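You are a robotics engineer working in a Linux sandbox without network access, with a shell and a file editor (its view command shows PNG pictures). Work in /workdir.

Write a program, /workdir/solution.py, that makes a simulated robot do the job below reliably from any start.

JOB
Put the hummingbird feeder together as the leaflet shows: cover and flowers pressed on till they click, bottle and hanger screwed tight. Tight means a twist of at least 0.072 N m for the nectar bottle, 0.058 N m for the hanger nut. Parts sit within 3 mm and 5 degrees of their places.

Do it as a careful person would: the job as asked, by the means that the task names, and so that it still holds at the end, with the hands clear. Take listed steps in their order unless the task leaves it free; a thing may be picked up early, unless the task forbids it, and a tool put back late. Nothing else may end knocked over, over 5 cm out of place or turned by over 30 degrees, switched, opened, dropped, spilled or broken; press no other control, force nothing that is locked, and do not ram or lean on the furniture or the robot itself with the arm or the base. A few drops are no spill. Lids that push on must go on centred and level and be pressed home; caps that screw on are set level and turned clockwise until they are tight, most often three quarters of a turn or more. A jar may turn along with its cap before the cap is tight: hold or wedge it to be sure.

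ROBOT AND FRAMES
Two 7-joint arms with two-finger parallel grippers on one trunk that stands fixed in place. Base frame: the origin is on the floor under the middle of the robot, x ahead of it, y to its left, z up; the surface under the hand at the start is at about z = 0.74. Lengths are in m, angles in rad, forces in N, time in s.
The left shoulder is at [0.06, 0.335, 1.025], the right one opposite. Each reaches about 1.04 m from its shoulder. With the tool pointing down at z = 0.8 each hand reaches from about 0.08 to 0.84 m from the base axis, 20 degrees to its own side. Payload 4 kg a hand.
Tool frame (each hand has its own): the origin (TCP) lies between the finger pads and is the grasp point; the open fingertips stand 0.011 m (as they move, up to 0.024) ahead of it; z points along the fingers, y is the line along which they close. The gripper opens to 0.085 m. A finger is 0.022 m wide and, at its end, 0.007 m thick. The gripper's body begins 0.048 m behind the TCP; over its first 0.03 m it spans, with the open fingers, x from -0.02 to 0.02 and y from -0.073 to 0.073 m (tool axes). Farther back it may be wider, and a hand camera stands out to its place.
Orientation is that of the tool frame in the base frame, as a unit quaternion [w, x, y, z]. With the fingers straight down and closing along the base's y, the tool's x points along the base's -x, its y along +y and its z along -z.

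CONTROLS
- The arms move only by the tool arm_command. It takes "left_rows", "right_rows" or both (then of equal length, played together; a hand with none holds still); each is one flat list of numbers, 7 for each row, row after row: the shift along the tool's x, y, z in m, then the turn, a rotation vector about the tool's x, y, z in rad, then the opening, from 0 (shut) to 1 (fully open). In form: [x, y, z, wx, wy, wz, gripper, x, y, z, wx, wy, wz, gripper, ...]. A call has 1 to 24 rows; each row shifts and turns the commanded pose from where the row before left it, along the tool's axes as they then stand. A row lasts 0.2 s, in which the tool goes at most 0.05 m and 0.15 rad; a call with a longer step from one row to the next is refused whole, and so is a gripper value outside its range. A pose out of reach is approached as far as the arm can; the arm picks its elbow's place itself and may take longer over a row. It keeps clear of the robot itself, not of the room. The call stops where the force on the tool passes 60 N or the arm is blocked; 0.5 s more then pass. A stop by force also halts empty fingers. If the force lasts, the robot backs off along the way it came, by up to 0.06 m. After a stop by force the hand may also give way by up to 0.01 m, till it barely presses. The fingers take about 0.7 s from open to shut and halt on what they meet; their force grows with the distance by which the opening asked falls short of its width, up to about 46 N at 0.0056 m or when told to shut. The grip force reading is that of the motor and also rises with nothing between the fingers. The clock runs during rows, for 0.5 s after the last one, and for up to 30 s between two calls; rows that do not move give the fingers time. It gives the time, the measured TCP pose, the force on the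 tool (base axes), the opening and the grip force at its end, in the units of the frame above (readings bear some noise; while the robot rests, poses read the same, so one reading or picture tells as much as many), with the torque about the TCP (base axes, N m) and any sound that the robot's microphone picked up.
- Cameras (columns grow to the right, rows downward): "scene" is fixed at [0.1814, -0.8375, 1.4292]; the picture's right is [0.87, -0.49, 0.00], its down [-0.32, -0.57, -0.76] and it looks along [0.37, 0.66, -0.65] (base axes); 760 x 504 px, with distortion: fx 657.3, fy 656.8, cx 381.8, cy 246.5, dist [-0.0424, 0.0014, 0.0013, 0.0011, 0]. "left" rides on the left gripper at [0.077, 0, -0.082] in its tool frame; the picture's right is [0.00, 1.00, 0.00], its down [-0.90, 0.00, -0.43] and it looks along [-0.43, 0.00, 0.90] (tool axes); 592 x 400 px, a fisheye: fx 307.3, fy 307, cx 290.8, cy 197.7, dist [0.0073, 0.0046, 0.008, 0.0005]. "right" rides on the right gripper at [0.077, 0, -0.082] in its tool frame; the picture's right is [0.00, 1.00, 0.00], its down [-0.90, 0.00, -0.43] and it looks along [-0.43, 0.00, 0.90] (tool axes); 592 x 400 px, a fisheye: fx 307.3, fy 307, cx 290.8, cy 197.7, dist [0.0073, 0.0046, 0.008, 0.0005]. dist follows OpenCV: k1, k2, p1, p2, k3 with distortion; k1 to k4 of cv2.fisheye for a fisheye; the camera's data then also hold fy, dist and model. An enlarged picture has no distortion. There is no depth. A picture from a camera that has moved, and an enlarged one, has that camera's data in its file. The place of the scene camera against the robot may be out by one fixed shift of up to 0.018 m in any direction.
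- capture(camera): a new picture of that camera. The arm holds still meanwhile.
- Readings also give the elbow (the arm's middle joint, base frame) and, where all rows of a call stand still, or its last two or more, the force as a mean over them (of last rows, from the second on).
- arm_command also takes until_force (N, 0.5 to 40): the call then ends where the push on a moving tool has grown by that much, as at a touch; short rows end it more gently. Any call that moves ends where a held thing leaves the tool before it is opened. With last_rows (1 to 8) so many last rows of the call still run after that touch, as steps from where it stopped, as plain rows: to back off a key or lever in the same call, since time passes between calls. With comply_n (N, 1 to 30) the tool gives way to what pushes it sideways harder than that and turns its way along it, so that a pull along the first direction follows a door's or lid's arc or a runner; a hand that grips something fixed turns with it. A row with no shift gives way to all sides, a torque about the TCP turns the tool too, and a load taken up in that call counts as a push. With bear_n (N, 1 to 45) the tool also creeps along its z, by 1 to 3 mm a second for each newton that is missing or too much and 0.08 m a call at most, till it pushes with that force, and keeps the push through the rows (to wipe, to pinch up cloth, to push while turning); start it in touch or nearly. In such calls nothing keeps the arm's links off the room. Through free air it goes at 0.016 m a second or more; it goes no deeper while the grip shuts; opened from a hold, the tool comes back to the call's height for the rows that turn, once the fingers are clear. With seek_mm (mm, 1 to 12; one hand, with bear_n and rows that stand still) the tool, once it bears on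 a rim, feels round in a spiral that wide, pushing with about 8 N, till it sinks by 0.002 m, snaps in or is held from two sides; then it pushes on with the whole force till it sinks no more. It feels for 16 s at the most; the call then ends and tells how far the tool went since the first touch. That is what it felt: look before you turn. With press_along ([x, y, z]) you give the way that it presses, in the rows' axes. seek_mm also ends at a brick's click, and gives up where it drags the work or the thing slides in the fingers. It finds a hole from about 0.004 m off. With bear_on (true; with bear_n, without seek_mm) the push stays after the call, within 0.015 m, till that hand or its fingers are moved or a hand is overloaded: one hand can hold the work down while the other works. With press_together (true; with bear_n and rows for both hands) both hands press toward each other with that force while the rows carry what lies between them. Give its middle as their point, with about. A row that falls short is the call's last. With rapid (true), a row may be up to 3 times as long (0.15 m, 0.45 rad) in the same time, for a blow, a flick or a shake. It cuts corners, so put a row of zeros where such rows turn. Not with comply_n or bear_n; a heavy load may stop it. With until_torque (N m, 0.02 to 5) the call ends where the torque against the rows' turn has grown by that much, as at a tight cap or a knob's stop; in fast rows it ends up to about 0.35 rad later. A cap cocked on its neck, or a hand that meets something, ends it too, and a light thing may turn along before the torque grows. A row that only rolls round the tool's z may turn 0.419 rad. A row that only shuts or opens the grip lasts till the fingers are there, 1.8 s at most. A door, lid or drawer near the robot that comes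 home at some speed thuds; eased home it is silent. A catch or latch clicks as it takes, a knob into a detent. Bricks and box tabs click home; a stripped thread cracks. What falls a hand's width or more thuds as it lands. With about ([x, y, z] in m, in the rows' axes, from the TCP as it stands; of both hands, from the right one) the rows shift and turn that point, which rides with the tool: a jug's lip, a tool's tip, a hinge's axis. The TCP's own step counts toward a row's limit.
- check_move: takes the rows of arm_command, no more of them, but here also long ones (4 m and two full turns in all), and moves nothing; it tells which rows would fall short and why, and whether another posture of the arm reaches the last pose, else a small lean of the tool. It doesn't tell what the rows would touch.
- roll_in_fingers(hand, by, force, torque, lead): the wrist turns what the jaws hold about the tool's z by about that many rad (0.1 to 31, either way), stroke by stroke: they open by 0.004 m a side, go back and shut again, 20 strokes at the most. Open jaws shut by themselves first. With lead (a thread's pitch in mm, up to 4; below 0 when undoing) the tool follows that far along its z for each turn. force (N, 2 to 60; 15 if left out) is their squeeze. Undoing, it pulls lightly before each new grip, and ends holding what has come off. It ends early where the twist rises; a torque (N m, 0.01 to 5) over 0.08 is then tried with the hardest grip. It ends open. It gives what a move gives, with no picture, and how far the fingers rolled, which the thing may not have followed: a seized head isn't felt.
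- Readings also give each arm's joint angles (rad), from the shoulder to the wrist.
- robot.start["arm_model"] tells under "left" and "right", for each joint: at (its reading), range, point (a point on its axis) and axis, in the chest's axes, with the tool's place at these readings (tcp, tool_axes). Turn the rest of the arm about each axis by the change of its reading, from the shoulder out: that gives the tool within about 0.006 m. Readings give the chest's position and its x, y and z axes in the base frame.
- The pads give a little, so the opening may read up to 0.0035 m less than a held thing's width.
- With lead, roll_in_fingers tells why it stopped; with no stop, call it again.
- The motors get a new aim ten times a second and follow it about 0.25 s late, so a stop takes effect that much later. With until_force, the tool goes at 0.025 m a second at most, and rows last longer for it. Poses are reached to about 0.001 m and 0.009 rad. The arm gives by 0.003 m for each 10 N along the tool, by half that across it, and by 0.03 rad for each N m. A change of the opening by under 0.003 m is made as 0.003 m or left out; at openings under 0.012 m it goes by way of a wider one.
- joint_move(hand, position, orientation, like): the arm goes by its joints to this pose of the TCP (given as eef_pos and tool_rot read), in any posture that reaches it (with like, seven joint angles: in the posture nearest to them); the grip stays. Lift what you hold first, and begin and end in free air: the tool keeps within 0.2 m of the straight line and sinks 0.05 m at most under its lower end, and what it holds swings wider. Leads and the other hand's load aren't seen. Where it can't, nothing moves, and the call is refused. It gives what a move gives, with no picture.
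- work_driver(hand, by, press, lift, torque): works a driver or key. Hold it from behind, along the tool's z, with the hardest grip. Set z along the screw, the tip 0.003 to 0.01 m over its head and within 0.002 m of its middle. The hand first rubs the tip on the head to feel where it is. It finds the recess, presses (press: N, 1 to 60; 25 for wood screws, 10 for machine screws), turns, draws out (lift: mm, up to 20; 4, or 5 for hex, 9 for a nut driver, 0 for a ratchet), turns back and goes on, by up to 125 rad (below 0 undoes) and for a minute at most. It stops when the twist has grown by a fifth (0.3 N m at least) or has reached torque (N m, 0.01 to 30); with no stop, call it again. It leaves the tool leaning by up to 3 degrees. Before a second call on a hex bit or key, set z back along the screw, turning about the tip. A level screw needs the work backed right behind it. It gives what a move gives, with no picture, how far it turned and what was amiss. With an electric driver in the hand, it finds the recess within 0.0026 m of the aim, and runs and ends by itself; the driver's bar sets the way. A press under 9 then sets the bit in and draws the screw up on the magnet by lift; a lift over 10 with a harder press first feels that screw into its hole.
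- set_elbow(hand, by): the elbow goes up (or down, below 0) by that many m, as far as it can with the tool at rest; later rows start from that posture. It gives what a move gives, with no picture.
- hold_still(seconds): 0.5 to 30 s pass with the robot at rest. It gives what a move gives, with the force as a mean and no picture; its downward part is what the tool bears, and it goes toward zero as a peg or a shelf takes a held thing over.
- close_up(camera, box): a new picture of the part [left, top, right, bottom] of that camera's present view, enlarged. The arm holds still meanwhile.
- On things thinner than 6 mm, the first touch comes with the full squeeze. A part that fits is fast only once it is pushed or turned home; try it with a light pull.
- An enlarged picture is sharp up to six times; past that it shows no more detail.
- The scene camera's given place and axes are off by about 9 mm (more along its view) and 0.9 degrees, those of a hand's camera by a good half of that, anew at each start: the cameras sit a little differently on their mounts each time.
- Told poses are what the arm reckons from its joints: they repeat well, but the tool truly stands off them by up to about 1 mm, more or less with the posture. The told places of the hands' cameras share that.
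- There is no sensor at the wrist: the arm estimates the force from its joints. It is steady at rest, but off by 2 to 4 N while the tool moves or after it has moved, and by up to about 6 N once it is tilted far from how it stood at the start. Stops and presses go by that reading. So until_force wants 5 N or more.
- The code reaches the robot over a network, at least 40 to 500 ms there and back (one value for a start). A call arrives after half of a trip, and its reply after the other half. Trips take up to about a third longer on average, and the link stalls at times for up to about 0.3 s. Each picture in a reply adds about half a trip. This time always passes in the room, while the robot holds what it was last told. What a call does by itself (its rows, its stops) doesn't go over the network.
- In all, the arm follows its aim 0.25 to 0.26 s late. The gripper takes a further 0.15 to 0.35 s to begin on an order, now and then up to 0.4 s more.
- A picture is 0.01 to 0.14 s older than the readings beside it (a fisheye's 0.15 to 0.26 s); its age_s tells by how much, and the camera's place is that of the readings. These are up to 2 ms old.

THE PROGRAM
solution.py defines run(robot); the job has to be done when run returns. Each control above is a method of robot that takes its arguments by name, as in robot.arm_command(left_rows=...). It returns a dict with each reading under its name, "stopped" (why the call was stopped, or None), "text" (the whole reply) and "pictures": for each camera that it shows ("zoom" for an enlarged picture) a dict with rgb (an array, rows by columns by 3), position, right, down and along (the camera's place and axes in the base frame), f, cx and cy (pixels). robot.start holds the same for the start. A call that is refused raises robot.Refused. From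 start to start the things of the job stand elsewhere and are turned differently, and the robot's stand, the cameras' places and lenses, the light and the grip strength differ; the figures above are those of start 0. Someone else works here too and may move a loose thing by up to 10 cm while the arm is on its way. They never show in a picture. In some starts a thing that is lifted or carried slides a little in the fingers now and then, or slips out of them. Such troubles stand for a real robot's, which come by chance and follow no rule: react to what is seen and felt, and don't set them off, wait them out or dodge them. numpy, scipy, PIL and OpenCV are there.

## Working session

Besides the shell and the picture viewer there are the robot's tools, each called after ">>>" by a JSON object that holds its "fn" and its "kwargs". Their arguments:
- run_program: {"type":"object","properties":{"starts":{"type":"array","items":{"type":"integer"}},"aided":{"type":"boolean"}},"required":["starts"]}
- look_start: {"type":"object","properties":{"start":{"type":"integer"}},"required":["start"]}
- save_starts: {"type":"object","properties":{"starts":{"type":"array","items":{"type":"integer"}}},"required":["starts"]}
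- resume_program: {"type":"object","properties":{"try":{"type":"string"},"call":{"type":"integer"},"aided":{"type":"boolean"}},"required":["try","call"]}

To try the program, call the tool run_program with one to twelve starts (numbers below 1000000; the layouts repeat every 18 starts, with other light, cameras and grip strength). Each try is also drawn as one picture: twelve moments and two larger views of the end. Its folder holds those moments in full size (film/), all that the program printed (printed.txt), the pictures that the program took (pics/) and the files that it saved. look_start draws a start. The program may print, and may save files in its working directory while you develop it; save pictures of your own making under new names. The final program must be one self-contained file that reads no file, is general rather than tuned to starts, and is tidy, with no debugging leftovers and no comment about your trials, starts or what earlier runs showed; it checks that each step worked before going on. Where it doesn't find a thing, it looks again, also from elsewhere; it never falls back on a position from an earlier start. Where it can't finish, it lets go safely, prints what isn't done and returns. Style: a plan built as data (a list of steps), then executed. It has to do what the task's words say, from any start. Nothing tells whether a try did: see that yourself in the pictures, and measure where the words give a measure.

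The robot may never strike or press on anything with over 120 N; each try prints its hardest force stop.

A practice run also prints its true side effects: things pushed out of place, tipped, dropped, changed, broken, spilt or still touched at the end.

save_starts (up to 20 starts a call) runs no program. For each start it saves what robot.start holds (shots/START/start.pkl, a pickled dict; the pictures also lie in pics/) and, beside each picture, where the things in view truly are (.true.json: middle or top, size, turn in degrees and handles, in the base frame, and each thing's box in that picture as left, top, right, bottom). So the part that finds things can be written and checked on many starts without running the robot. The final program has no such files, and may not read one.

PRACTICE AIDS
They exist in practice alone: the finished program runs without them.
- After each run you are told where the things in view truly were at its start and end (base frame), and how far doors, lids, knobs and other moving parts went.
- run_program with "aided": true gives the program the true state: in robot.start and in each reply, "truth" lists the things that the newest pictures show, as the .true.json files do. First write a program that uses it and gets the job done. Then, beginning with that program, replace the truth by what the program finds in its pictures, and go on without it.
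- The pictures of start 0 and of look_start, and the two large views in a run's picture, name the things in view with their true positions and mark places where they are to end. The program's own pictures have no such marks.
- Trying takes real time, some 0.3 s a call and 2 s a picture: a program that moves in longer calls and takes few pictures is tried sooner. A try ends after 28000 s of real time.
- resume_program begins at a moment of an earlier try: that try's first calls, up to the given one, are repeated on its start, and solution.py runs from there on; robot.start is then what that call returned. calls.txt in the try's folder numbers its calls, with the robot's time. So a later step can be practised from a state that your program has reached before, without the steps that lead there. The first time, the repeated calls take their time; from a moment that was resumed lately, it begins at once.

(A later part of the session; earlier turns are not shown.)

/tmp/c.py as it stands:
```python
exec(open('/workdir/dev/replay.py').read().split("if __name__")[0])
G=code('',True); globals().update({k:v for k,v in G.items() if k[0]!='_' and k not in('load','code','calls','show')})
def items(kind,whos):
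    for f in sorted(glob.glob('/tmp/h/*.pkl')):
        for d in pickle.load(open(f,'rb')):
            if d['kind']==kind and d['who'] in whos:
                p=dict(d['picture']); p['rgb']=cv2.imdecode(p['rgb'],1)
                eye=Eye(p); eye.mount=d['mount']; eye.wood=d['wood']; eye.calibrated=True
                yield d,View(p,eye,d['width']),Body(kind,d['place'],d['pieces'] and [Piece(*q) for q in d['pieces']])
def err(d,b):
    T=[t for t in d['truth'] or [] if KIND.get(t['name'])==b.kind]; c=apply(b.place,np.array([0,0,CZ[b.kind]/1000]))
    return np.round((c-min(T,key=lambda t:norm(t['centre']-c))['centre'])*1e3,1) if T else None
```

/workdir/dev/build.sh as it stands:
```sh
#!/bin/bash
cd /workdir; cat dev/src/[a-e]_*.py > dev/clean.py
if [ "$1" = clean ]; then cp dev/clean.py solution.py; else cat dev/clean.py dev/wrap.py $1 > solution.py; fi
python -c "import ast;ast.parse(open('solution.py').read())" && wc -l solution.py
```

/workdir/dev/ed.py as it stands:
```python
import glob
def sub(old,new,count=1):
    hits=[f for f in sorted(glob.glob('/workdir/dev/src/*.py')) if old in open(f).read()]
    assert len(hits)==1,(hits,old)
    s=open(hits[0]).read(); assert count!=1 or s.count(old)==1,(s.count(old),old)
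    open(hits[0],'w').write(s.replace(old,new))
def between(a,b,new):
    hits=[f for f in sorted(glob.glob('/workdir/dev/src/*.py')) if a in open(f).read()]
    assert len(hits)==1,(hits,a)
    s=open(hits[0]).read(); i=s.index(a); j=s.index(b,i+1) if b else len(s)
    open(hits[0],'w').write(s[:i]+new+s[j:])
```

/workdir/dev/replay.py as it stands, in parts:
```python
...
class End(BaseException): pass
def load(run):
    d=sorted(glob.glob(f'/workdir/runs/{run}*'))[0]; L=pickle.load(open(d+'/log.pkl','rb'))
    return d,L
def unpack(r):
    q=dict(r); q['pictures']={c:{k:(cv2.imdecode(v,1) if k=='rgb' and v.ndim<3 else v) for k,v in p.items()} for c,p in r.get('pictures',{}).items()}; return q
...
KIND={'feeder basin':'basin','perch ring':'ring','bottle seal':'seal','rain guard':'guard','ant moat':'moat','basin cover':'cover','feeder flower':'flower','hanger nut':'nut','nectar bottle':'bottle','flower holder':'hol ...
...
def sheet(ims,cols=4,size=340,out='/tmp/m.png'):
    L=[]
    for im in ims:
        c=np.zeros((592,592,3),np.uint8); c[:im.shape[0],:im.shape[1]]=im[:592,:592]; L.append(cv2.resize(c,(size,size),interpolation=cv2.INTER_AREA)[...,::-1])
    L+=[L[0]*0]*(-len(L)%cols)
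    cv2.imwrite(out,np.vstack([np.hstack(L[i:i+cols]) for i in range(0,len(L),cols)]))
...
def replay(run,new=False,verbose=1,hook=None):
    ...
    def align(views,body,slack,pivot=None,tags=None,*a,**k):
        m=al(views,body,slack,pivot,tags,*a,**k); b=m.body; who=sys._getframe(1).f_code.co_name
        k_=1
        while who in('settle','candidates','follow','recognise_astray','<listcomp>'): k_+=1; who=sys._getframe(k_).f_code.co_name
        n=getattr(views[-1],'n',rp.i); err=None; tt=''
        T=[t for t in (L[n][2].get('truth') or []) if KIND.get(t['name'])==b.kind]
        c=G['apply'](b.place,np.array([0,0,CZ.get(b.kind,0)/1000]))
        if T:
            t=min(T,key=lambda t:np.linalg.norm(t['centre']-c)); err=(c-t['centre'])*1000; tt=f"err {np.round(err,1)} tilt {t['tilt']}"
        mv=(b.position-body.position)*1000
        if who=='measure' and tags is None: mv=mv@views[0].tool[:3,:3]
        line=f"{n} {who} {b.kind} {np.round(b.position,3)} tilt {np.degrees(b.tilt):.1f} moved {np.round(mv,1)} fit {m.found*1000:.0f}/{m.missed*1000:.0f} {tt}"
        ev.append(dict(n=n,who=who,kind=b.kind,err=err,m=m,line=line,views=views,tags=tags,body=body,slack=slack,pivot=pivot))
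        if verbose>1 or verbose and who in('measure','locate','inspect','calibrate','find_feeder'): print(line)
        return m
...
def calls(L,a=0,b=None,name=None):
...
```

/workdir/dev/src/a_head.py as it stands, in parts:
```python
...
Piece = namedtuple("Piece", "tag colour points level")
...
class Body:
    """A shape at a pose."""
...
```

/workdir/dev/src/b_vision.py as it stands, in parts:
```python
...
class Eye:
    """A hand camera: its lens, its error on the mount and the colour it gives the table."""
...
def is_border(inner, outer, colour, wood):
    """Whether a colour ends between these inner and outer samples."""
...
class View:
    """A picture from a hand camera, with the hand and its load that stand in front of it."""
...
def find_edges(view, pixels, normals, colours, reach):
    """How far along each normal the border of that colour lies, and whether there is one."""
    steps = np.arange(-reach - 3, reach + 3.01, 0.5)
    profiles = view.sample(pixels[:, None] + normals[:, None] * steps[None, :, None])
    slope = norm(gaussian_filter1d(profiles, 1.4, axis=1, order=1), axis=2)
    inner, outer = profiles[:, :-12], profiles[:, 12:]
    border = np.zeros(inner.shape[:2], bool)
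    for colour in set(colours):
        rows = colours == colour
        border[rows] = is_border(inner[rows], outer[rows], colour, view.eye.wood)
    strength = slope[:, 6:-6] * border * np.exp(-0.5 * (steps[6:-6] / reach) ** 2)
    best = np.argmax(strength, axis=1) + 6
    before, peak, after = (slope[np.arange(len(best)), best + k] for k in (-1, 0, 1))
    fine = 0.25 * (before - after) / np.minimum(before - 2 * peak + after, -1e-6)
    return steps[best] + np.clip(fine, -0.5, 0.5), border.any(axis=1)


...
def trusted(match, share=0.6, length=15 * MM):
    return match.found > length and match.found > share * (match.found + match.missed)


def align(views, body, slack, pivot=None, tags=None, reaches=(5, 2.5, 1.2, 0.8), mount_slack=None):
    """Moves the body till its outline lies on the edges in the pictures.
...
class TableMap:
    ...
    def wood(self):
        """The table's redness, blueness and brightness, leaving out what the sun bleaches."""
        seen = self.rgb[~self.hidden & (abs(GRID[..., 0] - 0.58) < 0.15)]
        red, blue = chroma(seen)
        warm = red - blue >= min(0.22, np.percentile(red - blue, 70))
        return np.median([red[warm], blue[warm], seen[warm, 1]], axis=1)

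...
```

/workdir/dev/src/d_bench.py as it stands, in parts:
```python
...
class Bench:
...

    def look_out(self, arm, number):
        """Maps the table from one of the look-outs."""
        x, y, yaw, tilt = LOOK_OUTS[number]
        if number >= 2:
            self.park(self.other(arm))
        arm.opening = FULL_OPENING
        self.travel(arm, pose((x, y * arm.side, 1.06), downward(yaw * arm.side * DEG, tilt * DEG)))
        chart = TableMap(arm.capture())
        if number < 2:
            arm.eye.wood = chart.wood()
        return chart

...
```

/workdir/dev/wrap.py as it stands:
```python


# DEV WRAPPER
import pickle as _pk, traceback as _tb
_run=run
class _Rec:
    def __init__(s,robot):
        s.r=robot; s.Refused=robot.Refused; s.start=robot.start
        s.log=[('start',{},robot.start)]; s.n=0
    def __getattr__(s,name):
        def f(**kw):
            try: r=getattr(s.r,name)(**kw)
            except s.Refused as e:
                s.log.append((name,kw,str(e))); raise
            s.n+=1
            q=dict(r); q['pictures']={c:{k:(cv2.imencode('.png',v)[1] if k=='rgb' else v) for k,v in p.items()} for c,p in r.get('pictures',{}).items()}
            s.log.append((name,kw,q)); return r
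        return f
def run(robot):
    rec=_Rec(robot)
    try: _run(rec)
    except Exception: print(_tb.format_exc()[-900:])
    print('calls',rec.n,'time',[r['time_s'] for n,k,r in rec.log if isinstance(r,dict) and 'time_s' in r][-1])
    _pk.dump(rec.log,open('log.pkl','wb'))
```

```bash
cd /workdir; python - <<'E'
import cv2,numpy as np
ims=[]
for s in range(200,240):
    im=cv2.resize(cv2.imread(f'shots/{s}/pics/000_right.png'),(237,160),interpolation=cv2.INTER_AREA); cv2.putText(im,str(s),(4,18),0,.6,(255,255,0),2); ims.append(im)
ims+=[ims[0]*0]*2
cv2.imwrite('/tmp/m.png',np.vstack([np.hstack(ims[i:i+6]) for i in range(0,42,6)]))
E
cat /tmp/r112.txt | tail -8; ps aux | grep r112 | head -2
```

```text
1211 astray holder [ 0.29  -0.266  0.76 ] 0.04 None 2
>>> [1223] nut: the feeder is no longer where it was
1404 astray holder [ 0.551 -0.327  0.76 ] 0.04 None 2
1412 astray holder [ 0.289 -0.264  0.76 ] 0.04 None 2
1420 astray holder [ 0.473 -0.294  0.76 ] 0.04 None 2
>>> [1428] nut: the fingers missed the nut
1580 astray holder [ 0.552 -0.329  0.76 ] 0.04 None 2
enough
agent    10452  0.0  0.0   4320  2648 ?        S    10:56   0:00 grep r112
```

View /tmp/m.png

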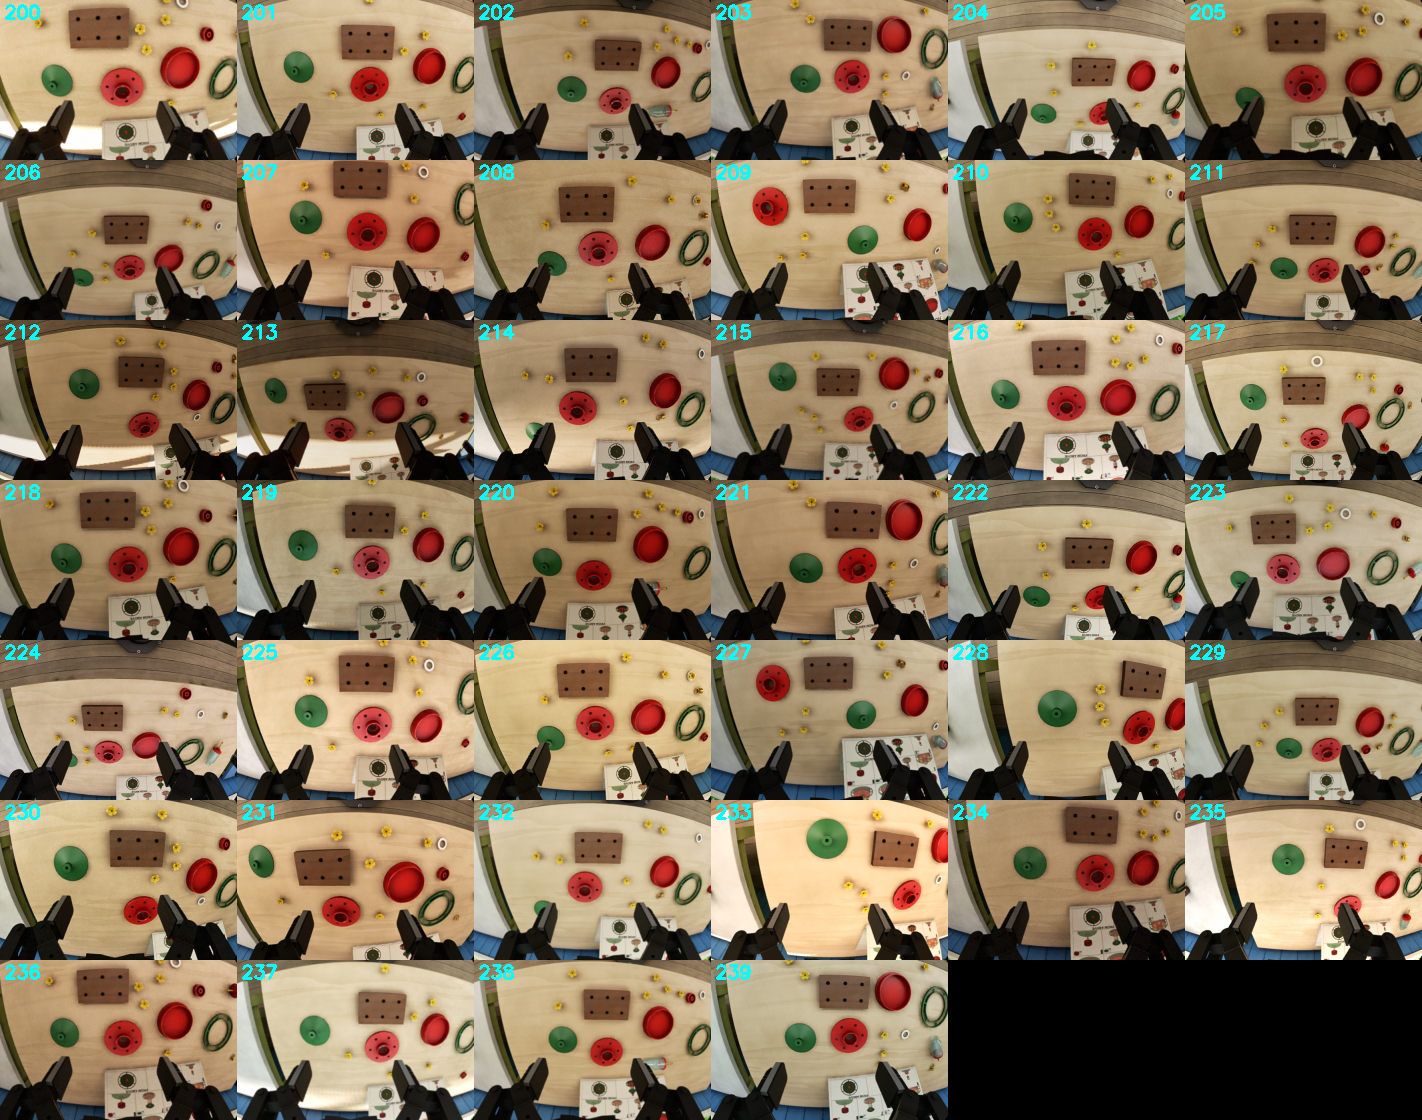

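```bash
cd /workdir; cat > /tmp/reg.py <<'E'
exec(open('/tmp/c.py').read())
import collections
old=G['is_border']
def new(inner,outer,colour,wood): return old(inner,outer,colour,wood)&(norm(inner-outer,axis=-1)>TH*wood[2])
res=collections.defaultdict(list)
for f in sorted(glob.glob('/tmp/h/*.pkl'))[::2]:
    for d in pickle.load(open(f,'rb')):
        if d['who'] not in('locate','measure','inspect') : continue
        p=dict(d['picture']); p['rgb']=cv2.imdecode(p['rgb'],1)
        eye=Eye(p); eye.mount=d['mount']; eye.wood=d['wood']; eye.calibrated=True
        if d['kind']=='flower' and d['n']%3: continue
        v=View(p,eye,d['width']); b=Body(d['kind'],d['place'],d['pieces'] and [Piece(*q) for q in d['pieces']])
        G['is_border']=old; m=align([v],b,d['slack'],d['pivot'],d['tags'],(8,4,2,1,0.8))
        if not trusted(m,0.4): continue
        out=[]
        for TH in (0.06,0.1,0.15):
            G['is_border']=new; n=align([v],m.body,d['slack'],d['pivot'],d['tags'],(0.8,)); out.append(n.found/m.found)
        res[d['who'],d['kind'],str(sorted(d['tags'])) if d['tags'] and d['who']=='measure' else ''].append(out)
for k,v in sorted(res.items()): v=np.array(v); print(*k,len(v),'mean',v.mean(0).round(2),'min',v.min(0).round(2))
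E
timeout 560 python /tmp/reg.py
```

```text
inspect bottle  7 mean [1. 1. 1.] min [0.99 0.99 0.98]
inspect cover  8 mean [1.01 1.01 1.01] min [0.99 0.99 0.99]
inspect flower  16 mean [1.   0.99 0.98] min [0.99 0.95 0.93]
inspect guard  7 mean [1.01 1.01 1.01] min [1. 1. 1.]
inspect moat  7 mean [1. 1. 1.] min [0.99 0.99 0.99]
inspect nut  7 mean [1. 1. 1.] min [0.99 0.99 0.99]
inspect ring  8 mean [1.   1.   0.97] min [0.99 0.99 0.84]
locate basin  4 mean [1. 1. 1.] min [0.99 0.99 0.98]
locate bottle  15 mean [1.   0.99 0.97] min [0.98 0.97 0.88]
locate cover  9 mean [1.01 1.01 1.01] min [1. 1. 1.]
locate flower  13 mean [1.   1.   0.99] min [1.   0.99 0.96]
locate guard  8 mean [1. 1. 1.] min [1. 1. 1.]
locate moat  8 mean [1. 1. 1.] min [1.   1.   0.99]
locate nut  14 mean [0.99 0.99 0.99] min [0.97 0.97 0.94]
locate ring  9 mean [0.99 0.99 0.98] min [0.97 0.97 0.96]
locate seal  11 mean [1. 1. 1.] min [1. 1. 1.]
measure basin ['basin', 'perch'] 8 mean [0.99 0.99 0.99] min [0.98 0.98 0.98]
measure basin ['basin'] 8 mean [0.97 0.97 0.97] min [0.85 0.85 0.85]
measure basin ['dot', 'hole'] 48 mean [1. 1. 1.] min [0.99 0.99 0.99]
measure basin ['dot'] 14 mean [1. 1. 1.] min [0.97 0.97 0.97]
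measure basin ['tip'] 23 mean [1. 1. 1.] min [0.89 0.89 0.89]
measure bottle  7 mean [1.   1.   0.99] min [0.98 0.98 0.98]
measure cover  8 mean [1. 1. 1.] min [1. 1. 1.]
measure flower  16 mean [1.   1.   0.99] min [0.98 0.97 0.96]
measure guard  7 mean [1. 1. 1.] min [1. 1. 1.]
measure moat  10 mean [1. 1. 1.] min [0.99 0.99 0.99]
measure nut  6 mean [0.99 0.99 0.99] min [0.94 0.94 0.93]
measure ring  8 mean [1. 1. 1.] min [0.99 0.99 0.99]
measure seal  9 mean [1.   1.   0.96] min [0.98 0.98 0.84]
```

```bash
cd /workdir; python - <<'E'
exec(open('dev/ed.py').read())
sub('''    border = np.zeros(inner.shape[:2], bool)
''','''    border = norm(inner - outer, axis=2) > 0.1 * view.eye.wood[2]
''')
sub('border[rows] = is_border(','border[rows] &= is_border(')
E
cat /tmp/four.py; dev/build.sh /tmp/four.py; df -h /workdir | tail -1; du -sh runs
```

```text
ATTEMPTS=4
1919 solution.py
/dev/vda        252G  9.3G   72G  12% /
7.0G	runs
```

>>> {"fn": "run_program", "kwargs": {"starts": [213,233,219,214,112], "aided": true}}

```text
start 213: the program ran to its end; ended at 831 s after 513 calls; force stops 0; side effects: none; picture: runs/042_start213/film.png
truly, at the start (base frame, m): feeder basin middle [0.533, 0.092, 0.754], turned 0.0 degrees; perch ring middle [0.653, 0.269, 0.747], turned -95.0 degrees; bottle seal middle [0.404, 0.206, 0.744], turned 24.0 degrees; rain guard middle [0.459, -0.362, 0.757], turned 18.0 degrees; ant moat middle [0.5, 0.234, 0.75], turned 86.0 degrees; basin cover middle [0.643, -0.102, 0.756], turned 41.0 degrees; feeder flower middle [0.387, 0.019, 0.751], turned -10.0 degrees; feeder flower middle [0.471, -0.019, 0.751], turned 110.0 degrees; feeder flower middle [0.398, -0.1, 0.751], turned 149.0 degrees; feeder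 flower middle [0.405, 0.142, 0.751], turned 127.0 degrees; feeder flower middle [0.598, -0.307, 0.751], turned 133.0 degrees; feeder flower middle [0.651, 0.026, 0.751], turned -98.0 degrees; nectar bottle middle [0.599, 0.558, 0.769], turned 76.0 degrees; hanger nut middle [0.733, 0.442, 0.748], turned 151.0 degrees; flower holder middle [0.485, -0.145, 0.749], turned -90.0 degrees
truly, at the end (base frame, m): feeder basin middle [0.532, 0.096, 0.754], turned 41.0 degrees; perch ring middle [0.533, 0.096, 0.753], turned -31.0 degrees; bottle seal middle [0.531, 0.096, 0.776], turned 60.0 degrees; rain guard middle [0.532, 0.096, 0.899], turned 69.0 degrees; ant moat middle [0.532, 0.096, 0.926], turned 108.0 degrees; basin cover middle [0.532, 0.096, 0.777], turned 86.0 degrees; feeder flower middle [0.529, 0.051, 0.772], turned 35.0 degrees; feeder flower middle [0.57, 0.071, 0.772], turned 149.0 degrees; feeder flower middle [0.573, 0.116, 0.772], turned 105.0 degrees; feeder flower middle [0.495, 0.121, 0.772], turned 164.0 degrees; feeder flower middle [0.492, 0.076, 0.772], turned 179.0 degrees; feeder flower middle [0.536, 0.141, 0.772], turned -111.0 degrees; nectar bottle middle [0.532, 0.096, 0.862], turned 156.0 degrees; hanger nut middle [0.532, 0.096, 0.955], turned 135.0 degrees
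The feeder is together.
calls 513 time 831.3

start 233: the program ran to its end; ended at 765 s after 498 calls; force stops 0; side effects: none; picture: runs/042_start233/film.png
truly, at the start (base frame, m): feeder basin middle [0.444, -0.076, 0.754], turned 170.0 degrees; perch ring middle [0.597, 0.134, 0.747], turned -82.0 degrees; bottle seal middle [0.579, -0.046, 0.744], turned 31.0 degrees; rain guard middle [0.465, -0.501, 0.757], turned -58.0 degrees; ant moat middle [0.416, 0.181, 0.75], turned 92.0 degrees; basin cover middle [0.65, -0.196, 0.756], turned -78.0 degrees; feeder flower middle [0.694, -0.364, 0.751], turned 104.0 degrees; feeder flower middle [0.421, 0.029, 0.751], turned -5.0 degrees; feeder flower middle [0.391, -0.371, 0.751], turned 156.0 degrees; feeder flower middle [0.598, -0.435, 0.751], turned -80.0 degrees; feeder flower middle [0.627, -0.384, 0.751], turned -122.0 degrees; feeder flower middle [0.383, -0.181, 0.751], turned -84.0 degrees; nectar bottle middle [0.53, 0.333, 0.769], turned -160.0 degrees; hanger nut middle [0.449, 0.118, 0.748], turned -174.0 degrees; flower holder middle [0.485, -0.295, 0.749], turned -90.0 degrees
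truly, at the end (base frame, m): feeder basin middle [0.439, -0.075, 0.754], turned -160.0 degrees; perch ring middle [0.439, -0.075, 0.753], turned -42.0 degrees; bottle seal middle [0.438, -0.076, 0.776], turned 59.0 degrees; rain guard middle [0.439, -0.075, 0.899], turned -22.0 degrees; ant moat middle [0.44, -0.076, 0.926], turned 112.0 degrees; basin cover middle [0.439, -0.075, 0.777], turned -46.0 degrees; feeder flower middle [0.483, -0.064, 0.772], turned 79.0 degrees; feeder flower middle [0.408, -0.043, 0.772], turned 24.0 degrees; feeder flower middle [0.451, -0.032, 0.772], turned -178.0 degrees; feeder flower middle [0.396, -0.087, 0.772], turned -48.0 degrees; feeder flower middle [0.471, -0.107, 0.772], turned -89.0 degrees; feeder flower middle [0.427, -0.119, 0.772], turned -63.0 degrees; nectar bottle middle [0.439, -0.075, 0.862], turned 173.0 degrees; hanger nut middle [0.439, -0.075, 0.955], turned -180.0 degrees; flower holder middle [0.485, -0.295, 0.749], turned -90.0 degrees
The feeder is together.
calls 498 time 765.0

start 219: the program ran to its end; ended at 1006 s after 543 calls; force stops 0; side effects: none; picture: runs/042_start219/film.png
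truly, at the start (base frame, m): feeder basin middle [0.556, 0.079, 0.754], turned -86.0 degrees; perch ring middle [0.587, 0.306, 0.747], turned 166.0 degrees; bottle seal middle [0.627, 0.581, 0.744], turned -96.0 degrees; rain guard middle [0.564, -0.371, 0.757], turned 58.0 degrees; ant moat middle [0.837, 0.424, 0.75], turned -163.0 degrees; basin cover middle [0.628, -0.132, 0.756], turned -83.0 degrees; feeder flower middle [0.653, -0.255, 0.751], turned -119.0 degrees; feeder flower middle [0.505, -0.035, 0.751], turned -72.0 degrees; feeder flower middle [0.359, -0.143, 0.751], turned -169.0 degrees; feeder flower middle [0.449, 0.034, 0.751], turned -172.0 degrees; feeder flower middle [0.726, 0.098, 0.751], turned -134.0 degrees; feeder flower middle [0.752, -0.083, 0.751], turned 83.0 degrees; nectar bottle middle [0.548, 0.494, 0.769], turned -162.0 degrees; hanger nut middle [0.405, 0.358, 0.748], turned 32.0 degrees; flower holder middle [0.485, -0.145, 0.749], turned -90.0 degrees
truly, at the end (base frame, m): feeder basin middle [0.56, 0.086, 0.754], turned -3.0 degrees; perch ring middle [0.561, 0.086, 0.753], turned -93.0 degrees; bottle seal middle [0.559, 0.085, 0.776], turned -14.0 degrees; rain guard middle [0.56, 0.086, 0.899], turned 130.0 degrees; ant moat middle [0.561, 0.085, 0.926], turned -138.0 degrees; basin cover middle [0.56, 0.086, 0.777], turned 8.0 degrees; feeder flower middle [0.532, 0.121, 0.772], turned -95.0 degrees; feeder flower middle [0.605, 0.092, 0.772], turned 21.0 degrees; feeder flower middle [0.516, 0.079, 0.772], turned -20.0 degrees; feeder flower middle [0.588, 0.05, 0.772], turned -81.0 degrees; feeder flower middle [0.577, 0.127, 0.772], turned -37.0 degrees; feeder flower middle [0.544, 0.044, 0.772], turned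 166.0 degrees; nectar bottle middle [0.56, 0.086, 0.862], turned 166.0 degrees; hanger nut middle [0.56, 0.086, 0.955], turned 30.0 degrees
bottle: the bottle is no longer where it was
The feeder is together.
calls 543 time 1006.3

start 214: the program ran to its end; ended at 697 s after 524 calls; force stops 0; side effects: none; picture: runs/042_start214/film.png
truly, at the start (base frame, m): feeder basin middle [0.515, -0.027, 0.754], turned -178.0 degrees; perch ring middle [0.601, 0.152, 0.747], turned -84.0 degrees; bottle seal middle [0.356, 0.125, 0.744], turned 59.0 degrees; rain guard middle [0.708, -0.515, 0.757], turned -98.0 degrees; ant moat middle [0.605, 0.345, 0.75], turned -16.0 degrees; basin cover middle [0.585, -0.339, 0.756], turned -96.0 degrees; feeder flower middle [0.474, -0.421, 0.751], turned -2.0 degrees; feeder flower middle [0.458, -0.503, 0.751], turned -164.0 degrees; feeder flower middle [0.355, -0.075, 0.751], turned -132.0 degrees; feeder flower middle [0.662, -0.145, 0.751], turned 41.0 degrees; feeder flower middle [0.344, -0.136, 0.751], turned 170.0 degrees; feeder flower middle [0.549, -0.189, 0.751], turned -168.0 degrees; nectar bottle middle [0.47, 0.327, 0.769], turned 160.0 degrees; hanger nut middle [0.626, -0.018, 0.748], turned 37.0 degrees; flower holder middle [0.435, -0.295, 0.749], turned -90.0 degrees
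truly, at the end (base frame, m): feeder basin middle [0.426, -0.192, 0.767], turned 153.0 degrees; perch ring middle [0.426, -0.191, 0.766], turned -117.0 degrees; rain guard middle [0.708, -0.515, 0.757], turned -98.0 degrees; ant moat middle [0.605, 0.345, 0.75], turned -16.0 degrees; basin cover middle [0.426, -0.187, 0.789], turned -120.0 degrees; feeder flower middle [0.398, -0.479, 0.751], turned -67.0 degrees; feeder flower middle [0.458, -0.503, 0.751], turned -164.0 degrees; feeder flower middle [0.404, -0.226, 0.794], turned -172.0 degrees; feeder flower middle [0.449, -0.226, 0.792], turned 36.0 degrees; feeder flower middle [0.403, -0.15, 0.777], turned -177.0 degrees; feeder flower middle [0.448, -0.149, 0.778], turned 164.0 degrees; nectar bottle middle [0.47, 0.327, 0.769], turned 160.0 degrees; hanger nut middle [0.675, -0.07, 0.748], turned 13.0 degrees; flower holder middle [0.435, -0.295, 0.749], turned -90.0 degrees
flower: the fingers missed the flower
flower: the feeder is no longer where it was
flower: the feeder is no longer where it was
flower: the feeder is not to be seen
Not done: flower, flower, seal, bottle, guard, moat, nut
calls 524 time 697.2

start 112: the program ran to its end; ended at 682 s after 551 calls; force stops 0; side effects: none; picture: runs/042_start112/film.png
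truly, at the start (base frame, m): feeder basin middle [0.544, -0.09, 0.754], turned 1.0 degrees; perch ring middle [0.618, 0.193, 0.747], turned -41.0 degrees; bottle seal middle [0.403, 0.127, 0.744], turned 128.0 degrees; rain guard middle [0.62, -0.454, 0.757], turned -16.0 degrees; ant moat middle [0.428, 0.051, 0.75], turned -15.0 degrees; basin cover middle [0.672, -0.285, 0.756], turned -74.0 degrees; feeder flower middle [0.418, -0.011, 0.751], turned -48.0 degrees; feeder flower middle [0.377, -0.129, 0.751], turned -26.0 degrees; feeder flower middle [0.486, -0.455, 0.751], turned -89.0 degrees; feeder flower middle [0.411, -0.078, 0.751], turned -144.0 degrees; feeder flower middle [0.382, -0.404, 0.751], turned 152.0 degrees; feeder flower middle [0.443, -0.161, 0.751], turned -121.0 degrees; nectar bottle middle [0.721, -0.054, 0.769], turned -92.0 degrees; hanger nut middle [0.658, 0.377, 0.748], turned 7.0 degrees; flower holder middle [0.485, -0.295, 0.749], turned -90.0 degrees
truly, at the end (base frame, m): feeder basin middle [0.679, -0.059, 0.754], turned -32.0 degrees; perch ring middle [0.678, -0.059, 0.753], turned -92.0 degrees; bottle seal middle [0.403, 0.127, 0.744], turned 128.0 degrees; rain guard middle [0.62, -0.454, 0.757], turned -16.0 degrees; ant moat middle [0.428, 0.051, 0.75], turned -15.0 degrees; basin cover middle [0.679, -0.059, 0.777], turned -108.0 degrees; feeder flower middle [0.418, -0.011, 0.751], turned -48.0 degrees; feeder flower middle [0.377, -0.129, 0.751], turned -26.0 degrees; feeder flower middle [0.486, -0.455, 0.751], turned -89.0 degrees; feeder flower middle [0.366, -0.065, 0.751], turned -44.0 degrees; feeder flower middle [0.382, -0.404, 0.751], turned 152.0 degrees; feeder flower middle [0.608, -0.073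, 0.767], turned 66.0 degrees; nectar bottle middle [0.795, -0.027, 0.769], turned -1.0 degrees; hanger nut middle [0.658, 0.377, 0.748], turned 7.0 degrees; flower holder middle [0.485, -0.295, 0.749], turned -90.0 degrees
flower: the flower is no longer where it was
flower: the feeder is no longer where it was
flower: the feeder is no longer where it was
flower: no hand can get at the flower
Not done: flower, flower, flower, flower, flower, seal, bottle, guard, moat, nut
calls 551 time 682.1
```

```bash
cd /workdir; cat > /tmp/mv.py <<'E'
exec(open('/workdir/dev/replay.py').read().split("if __name__")[0])
d,L=load(sys.argv[1]); last={}
for i,(n,k,r) in enumerate(L):
    if isinstance(r,dict):
        for t in r.get('truth') or []:
            if KIND[t['name']] in sys.argv[2:]:
                c=np.array(t['centre']); p=last.get(t['name'])
                if p is None or np.linalg.norm(c-p[1])>0.004: print(i,'(prev seen',p and p[0],')',t['name'],c,t['tilt'])
                last[t['name']]=(i,c)
E
python /tmp/mv.py 042_start214 basin nut; python /tmp/mv.py 042_start112 basin bottle
```

```text
0 (prev seen None ) feeder basin [ 0.515 -0.027  0.754] 0
0 (prev seen None ) hanger nut [ 0.626 -0.018  0.748] 108
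98 (prev seen 97 ) feeder basin [ 0.509 -0.029  0.779] 0
99 (prev seen 98 ) feeder basin [ 0.51  -0.028  0.754] 0
113 (prev seen 112 ) hanger nut [ 0.669 -0.071  0.773] 108
114 (prev seen 113 ) hanger nut [ 0.669 -0.07   0.748] 108
359 (prev seen 358 ) feeder basin [0.563 0.03  0.79 ] 3
364 (prev seen 363 ) feeder basin [ 0.629 -0.145  0.754] 0
364 (prev seen 363 ) hanger nut [ 0.674 -0.07   0.748] 106
498 (prev seen 497 ) feeder basin [ 0.561 -0.204  0.79 ] 1
503 (prev seen 502 ) feeder basin [ 0.429 -0.19   0.77 ] 8
504 (prev seen 503 ) feeder basin [ 0.425 -0.192  0.767] 12
0 (prev seen None ) feeder basin [ 0.544 -0.09   0.754] 0
0 (prev seen None ) nectar bottle [ 0.721 -0.054  0.769] 89
289 (prev seen 288 ) feeder basin [ 0.583 -0.108  0.79 ] 4
294 (prev seen 293 ) feeder basin [ 0.642 -0.228  0.758] 3
418 (prev seen 417 ) feeder basin [ 0.709 -0.171  0.798] 10
418 (prev seen 417 ) nectar bottle [ 0.727 -0.053  0.768] 89
423 (prev seen 422 ) feeder basin [ 0.679 -0.059  0.754] 0
423 (prev seen 422 ) nectar bottle [ 0.795 -0.027  0.769] 89
```

```bash
cd /workdir; python - <<'E'
exec(open('/workdir/dev/replay.py').read().split("if __name__")[0])
d,L=load('042_start214'); calls(L,345,368); 
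for i in range(350,360):
    if L[i][1].get('seek_mm'): print([l for l in L[i][2]['text'].split('\n') if 'touch' in l or 'stop' in l or 'seek' in l])
ns=[i for i in range(335,366) if L[i][2].get('pictures') and L[i][0]=='close_up']; ims=[list(unpack(L[n][2])['pictures'].values())[0]['rgb'] for n in ns][-3:]; print(ns)
del L
d,L=load('042_start112'); calls(L,274,298)
ns=[i for i in range(265,296) if L[i][2].get('pictures') and L[i][0]=='close_up']; ims+=[list(unpack(L[n][2])['pictures'].values())[0]['rgb'] for n in ns][-3:]; print(ns)
sheet(ims,3,420)
E
```

```text
345 close_up r 
347  r 16  501.3 -73.3 938.7 F -1 -2 -2 w 85.2  
349 close_up r 
351  r 15  516.9 -81.9 859.3 F 0 -2 -3 w 35.6  
353 close_up r 
355  r 4  518.0 -74.3 858.8 F 1 -2 -2 w 35.6  
356  r 2 until_f=10 515.0 -75.8 798.5 F 2 -1 -2 w 35.6  
357  r 1  515.0 -76.1 798.0 F 1 -2 -1 w 24.0  
359  r 8  550.6 -14.2 832.7 F 1 0 -3 w 24.0  
361 close_up r 
362  l 1  380.2 458.9 1060.4 F -1 -1 1 w 85.2  
364  r 8  620.1 -190.3 801.0 F 0 -1 -4 w 24.0  pop
365  r 9 until_f=5 621.4 -189.9 799.7 F 2 0 0 w 24.0 touch 
366  r 1  619.9 -190.0 799.3 F 2 -1 -2 w 35.2  
367  r 2  620.5 -189.1 849.5 F 1 -2 -2 w 35.2  
[337, 341, 345, 349, 353, 361]
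275 close_up r 
277  r 16  568.4 -76.5 961.6 F -2 0 0 w 84.8  
279 close_up r 
281  r 8  502.6 -125.5 859.8 F -2 0 1 w 34.8  
283 close_up r 
285  r 2  505.7 -118.8 858.2 F -3 1 0 w 34.8  
286  r 2 until_f=10 507.5 -122.6 799.0 F -2 0 1 w 34.8  
287  r 1  507.7 -123.1 798.8 F -2 2 0 w 24.3  
289  r 6  551.2 -141.4 833.3 F -1 -1 -1 w 24.3  
291 close_up r 
292  l 1  379.3 458.2 1058.3 F 0 2 1 w 85.3  
294  r 6  609.8 -260.8 801.9 F -2 0 -3 w 24.3  
295  r 9 until_f=5 610.4 -261.8 800.3 F -2 1 -2 w 24.3 touch 
296  r 1  610.3 -261.6 800.2 F 0 2 -1 w 34.8  
297  r 2  610.4 -261.2 849.9 F -1 1 -1 w 34.8  
[265, 275, 279, 283, 291]
```

View /tmp/m.png

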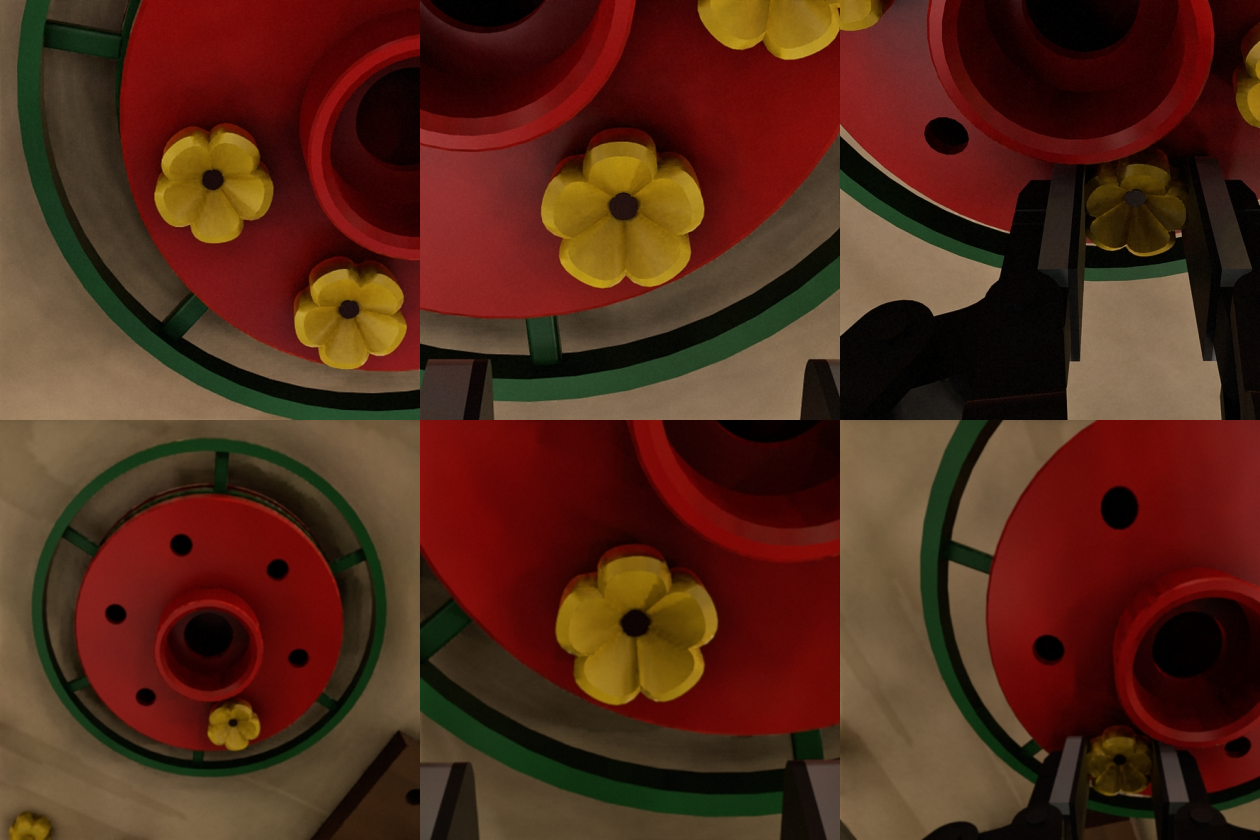

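```bash
cd /workdir; cat > /tmp/r.py <<'E'
exec(open('/workdir/dev/replay.py').read().split("if __name__")[0])
run,stop=sys.argv[1],int(sys.argv[2])
def hook(G,rp):
    B=G['Bench']
    def wrapm(name):
        f=getattr(B,name)
        def g(self,*a,**k):
            if rp.i>stop: raise End('enough')
            out=f(self,*a,**k)
            if name=='examine': 
                s=G['GRID'][a[1]].mean(0); print(rp.i,'examine',a[0].name[0],a[2],np.round(s[:2],3),int(a[1].sum()*4),out and (out[0].kind,np.round(out[0].position,3)))
            if name=='search': print(rp.i,'search',a[0],np.round(a[1],3),out and (np.round(out.position,3),round(np.degrees(out.tilt))))
            if name=='look_out': print(rp.i,'look_out',a[0].name,a[1],a[0].eye.wood.round(2))
            if name=='pick': print(rp.i,'picked',a[0].kind,np.round(a[0].position,3))
            return out
        setattr(B,name,g)
    for n in ('examine','search','look_out','pick'): wrapm(n)
G,L,ev=replay(run,verbose=0,hook=hook)
for e in ev:
    if e['who']=='find_feeder': print(e['line'])
E
(python /tmp/r.py 042_start214 356 > /tmp/a.txt &  python /tmp/r.py 042_start112 286 > /tmp/b.txt; wait); sed -n '/>>>/,$p' /tmp/a.txt; sed -n '/>>>/,$p' /tmp/b.txt
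```

```text
>>> [248] flower: the fingers missed the flower
262 look_out left 0 [  0.15  -0.25 147.53]
266 look_out right 0 [  0.13  -0.23 163.1 ]
267 examine l ['bottle', 'moat'] [0.605 0.346] 1776 ('moat', array([0.605, 0.345, 0.74 ]))
268 examine l ['holder'] [ 0.664 -0.049] 136 None
268 examine l ['flower', 'nut'] [0.868 0.601] 3488 None
269 examine l ['flower', 'nut'] [ 0.667 -0.063] 660 ('nut', array([ 0.665, -0.053,  0.754]))
270 examine r ['guard'] [ 0.706 -0.512] 9552 ('guard', array([ 0.709, -0.516,  0.74 ]))
274 look_out left 1 [  0.17  -0.25 133.67]
275 examine l ['bottle'] [0.504 0.317] 856 ('bottle', array([0.393, 0.353, 0.768]))
275 examine l ['flower'] [0.472 0.62 ] 8616 None
276 examine l ['seal'] [0.356 0.125] 792 ('seal', array([0.356, 0.124, 0.74 ]))
280 look_out right 1 [  0.15  -0.25 157.99]
281 examine r ['holder'] [ 0.437 -0.296] 15112 ('holder', array([ 0.437, -0.295,  0.74 ]))
282 examine r ['flower'] [ 0.46  -0.509] 596 ('flower', array([ 0.459, -0.504,  0.74 ]))
283 examine r ['flower'] [ 0.399 -0.478] 544 None
289 look_out left 2 [  0.17  -0.25 133.67]
295 look_out right 2 [  0.15  -0.25 157.99]
301 look_out left 3 [  0.17  -0.25 133.67]
301 examine l ['flower'] [0.892 0.61 ] 3700 None
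307 look_out right 3 [  0.15  -0.25 157.99]
308 examine r ['flower'] [ 0.402 -0.477] 584 None
314 look_out left 4 [  0.17  -0.25 133.67]
320 look_out right 4 [  0.15  -0.25 157.99]
321 examine r ['flower'] [ 0.401 -0.474] 624 None
327 look_out left 5 [  0.17  -0.25 133.67]
327 examine l ['flower'] [0.895 0.591] 2508 None
333 look_out right 5 [  0.15  -0.25 157.99]
341 search flower [ 0.515 -0.032  0.761] (array([ 0.507, -0.072,  0.797]), 152)
349 search flower [ 0.515 -0.077  0.785] (array([ 0.513, -0.077,  0.762]), 5)
357 picked flower [ 0.507 -0.072  0.797]
>>> [361] flower: the feeder is no longer where it was
enough
258 find_feeder basin [ 0.515 -0.032  0.74 ] tilt 0.0 moved [ 0.5 -1.2 -0. ] fit 1679/469 err [ 1.5 -1.5  0.1] tilt 0
258 find_feeder basin [ 0.515 -0.032  0.74 ] tilt 0.0 moved [ 0.5 -1.2 -0. ] fit 1689/482 err [ 1.5 -1.5  0.2] tilt 0
376 find_feeder basin [ 0.632 -0.148  0.74 ] tilt 0.0 moved [0.3 2.  0. ] fit 1294/975 err [ 1.8 -2.7  0.2] tilt 0
376 find_feeder basin [ 0.512 -0.03   0.74 ] tilt 0.0 moved [-2.5  2.4 -0. ] fit 32/2135 err [-118.   115.     0.1] tilt 0
>>> [170] flower: the flower is no longer where it was
184 look_out left 0 [  0.18  -0.32 116.38]
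188 look_out right 0 [  0.19  -0.33 126.11]
189 examine l ['bottle', 'moat'] [ 0.729 -0.052] 2616 ('bottle', array([ 0.719, -0.137,  0.768]))
190 examine l ['moat'] [0.947 0.595] 840 None
191 examine l ['holder'] [0.763 0.578] 240 None
192 examine l ['holder'] [0.715 0.582] 164 None
193 examine l ['holder'] [0.84  0.577] 152 None
193 examine l ['flower', 'nut'] [0.905 0.597] 3100 None
194 examine l ['flower', 'nut'] [0.655 0.377] 700 ('nut', array([0.654, 0.394, 0.754]))
194 examine l ['seal'] [0.752 0.21 ] 9964 None
195 examine l ['seal'] [0.886 0.121] 388 None
196 examine l ['seal'] [0.686 0.602] 240 None
197 examine l ['seal'] [0.727 0.037] 220 None
198 examine r ['guard'] [ 0.617 -0.451] 9428 ('guard', array([ 0.619, -0.454,  0.74 ]))
198 examine r ['seal'] [0.756 0.163] 7588 None
199 examine r ['seal'] [0.892 0.119] 1124 None
200 examine r ['seal'] [0.734 0.062] 180 None
204 look_out left 1 [  0.18  -0.31 130.86]
205 examine l ['moat'] [0.427 0.049] 2008 ('moat', array([0.427, 0.051, 0.74 ]))
205 examine l ['flower'] [0.498 0.619] 7772 None
206 examine l ['flower'] [ 0.375 -0.137] 716 ('flower', array([ 0.376, -0.129,  0.74 ]))
207 examine l ['flower'] [ 0.365 -0.06 ] 668 None
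208 examine l ['flower'] [ 0.417 -0.019] 644 ('flower', array([ 0.417, -0.012,  0.74 ]))
209 examine l ['seal'] [0.401 0.128] 940 ('seal', array([0.402, 0.127, 0.74 ]))
213 look_out right 1 [  0.18  -0.33 115.83]
214 examine r ['holder'] [ 0.484 -0.295] 15412 ('holder', array([ 0.484, -0.295,  0.74 ]))
215 examine r ['flower'] [ 0.487 -0.46 ] 576 ('flower', array([ 0.486, -0.456,  0.74 ]))
216 examine r ['flower'] [ 0.38  -0.408] 564 ('flower', array([ 0.381, -0.405,  0.74 ]))
217 examine r ['flower'] [ 0.365 -0.068] 544 None
223 look_out left 2 [  0.18  -0.31 130.86]
223 examine l ['flower'] [0.539 0.592] 10704 None
229 look_out right 2 [  0.18  -0.33 115.83]
230 examine r ['flower'] [ 0.365 -0.065] 520 None
236 look_out left 3 [  0.18  -0.31 130.86]
236 examine l ['flower'] [0.922 0.605] 3504 None
237 examine l ['flower'] [ 0.368 -0.062] 748 None
243 look_out right 3 [  0.18  -0.33 115.83]
244 examine r ['flower'] [ 0.368 -0.067] 624 None
250 look_out left 4 [  0.18  -0.31 130.86]
251 examine l ['flower'] [ 0.368 -0.062] 572 None
257 look_out right 4 [  0.18  -0.33 115.83]
258 examine r ['flower'] [ 0.367 -0.065] 524 None
264 look_out left 5 [  0.18  -0.31 130.86]
265 examine l ['flower'] [0.94  0.588] 1676 None
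271 look_out right 5 [  0.18  -0.33 115.83]
279 search flower [ 0.54  -0.093  0.761] (array([ 0.509, -0.126,  0.762]), 5)
287 picked flower [ 0.509 -0.126  0.762]
>>> [291] flower: the feeder is no longer where it was
enough
180 find_feeder basin [ 0.54  -0.093  0.74 ] tilt 0.0 moved [-0.2  1.8 -0.1] fit 1338/601 err [-0.9 -1.  -0.1] tilt 0
180 find_feeder basin [ 0.54  -0.093  0.74 ] tilt 0.0 moved [-0.2 -1.7 -0.1] fit 1341/594 err [-0.9 -1.  -0.1] tilt 0
306 find_feeder basin [ 0.642 -0.23   0.74 ] tilt 0.0 moved [ 1.8  1.1 -0. ] fit 934/911 err [-0.6 -1.4 -0.1] tilt 0
306 find_feeder basin [ 0.542 -0.095  0.74 ] tilt 0.0 moved [ 1.6 -1.8  0. ] fit 45/1950 err [-101.3  134.2   -0.1] tilt 0
```

```bash
cd /workdir; python - <<'E'
exec(open('/workdir/dev/replay.py').read().split("if __name__")[0])
ims=[]
for run,ns,c in (('042_start214',(283,308,321),(0.398,-0.479)),('042_start112',(207,217,244),(0.366,-0.065))):
    d,L=load(run)
    for n in ns:
        ims.append(list(unpack(L[n][2])['pictures'].values())[0]['rgb'])
    print([t for t in L[n][2]['truth'] if np.hypot(*(np.array(t['centre'][:2])-c))<0.02])
    del L
sheet(ims,3,330)
E
```

```text
[{'name': 'feeder flower', 'centre': [0.398, -0.479, 0.751], 'size': [0.024, 0.023, 0.022], 'yaw': -67.0, 'tilt': 180, 'foot_top_z': [0.74, 0.763]}]
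[{'name': 'feeder flower', 'centre': [0.366, -0.065, 0.751], 'size': [0.024, 0.023, 0.022], 'yaw': -44.0, 'tilt': 180, 'foot_top_z': [0.74, 0.763]}]
```

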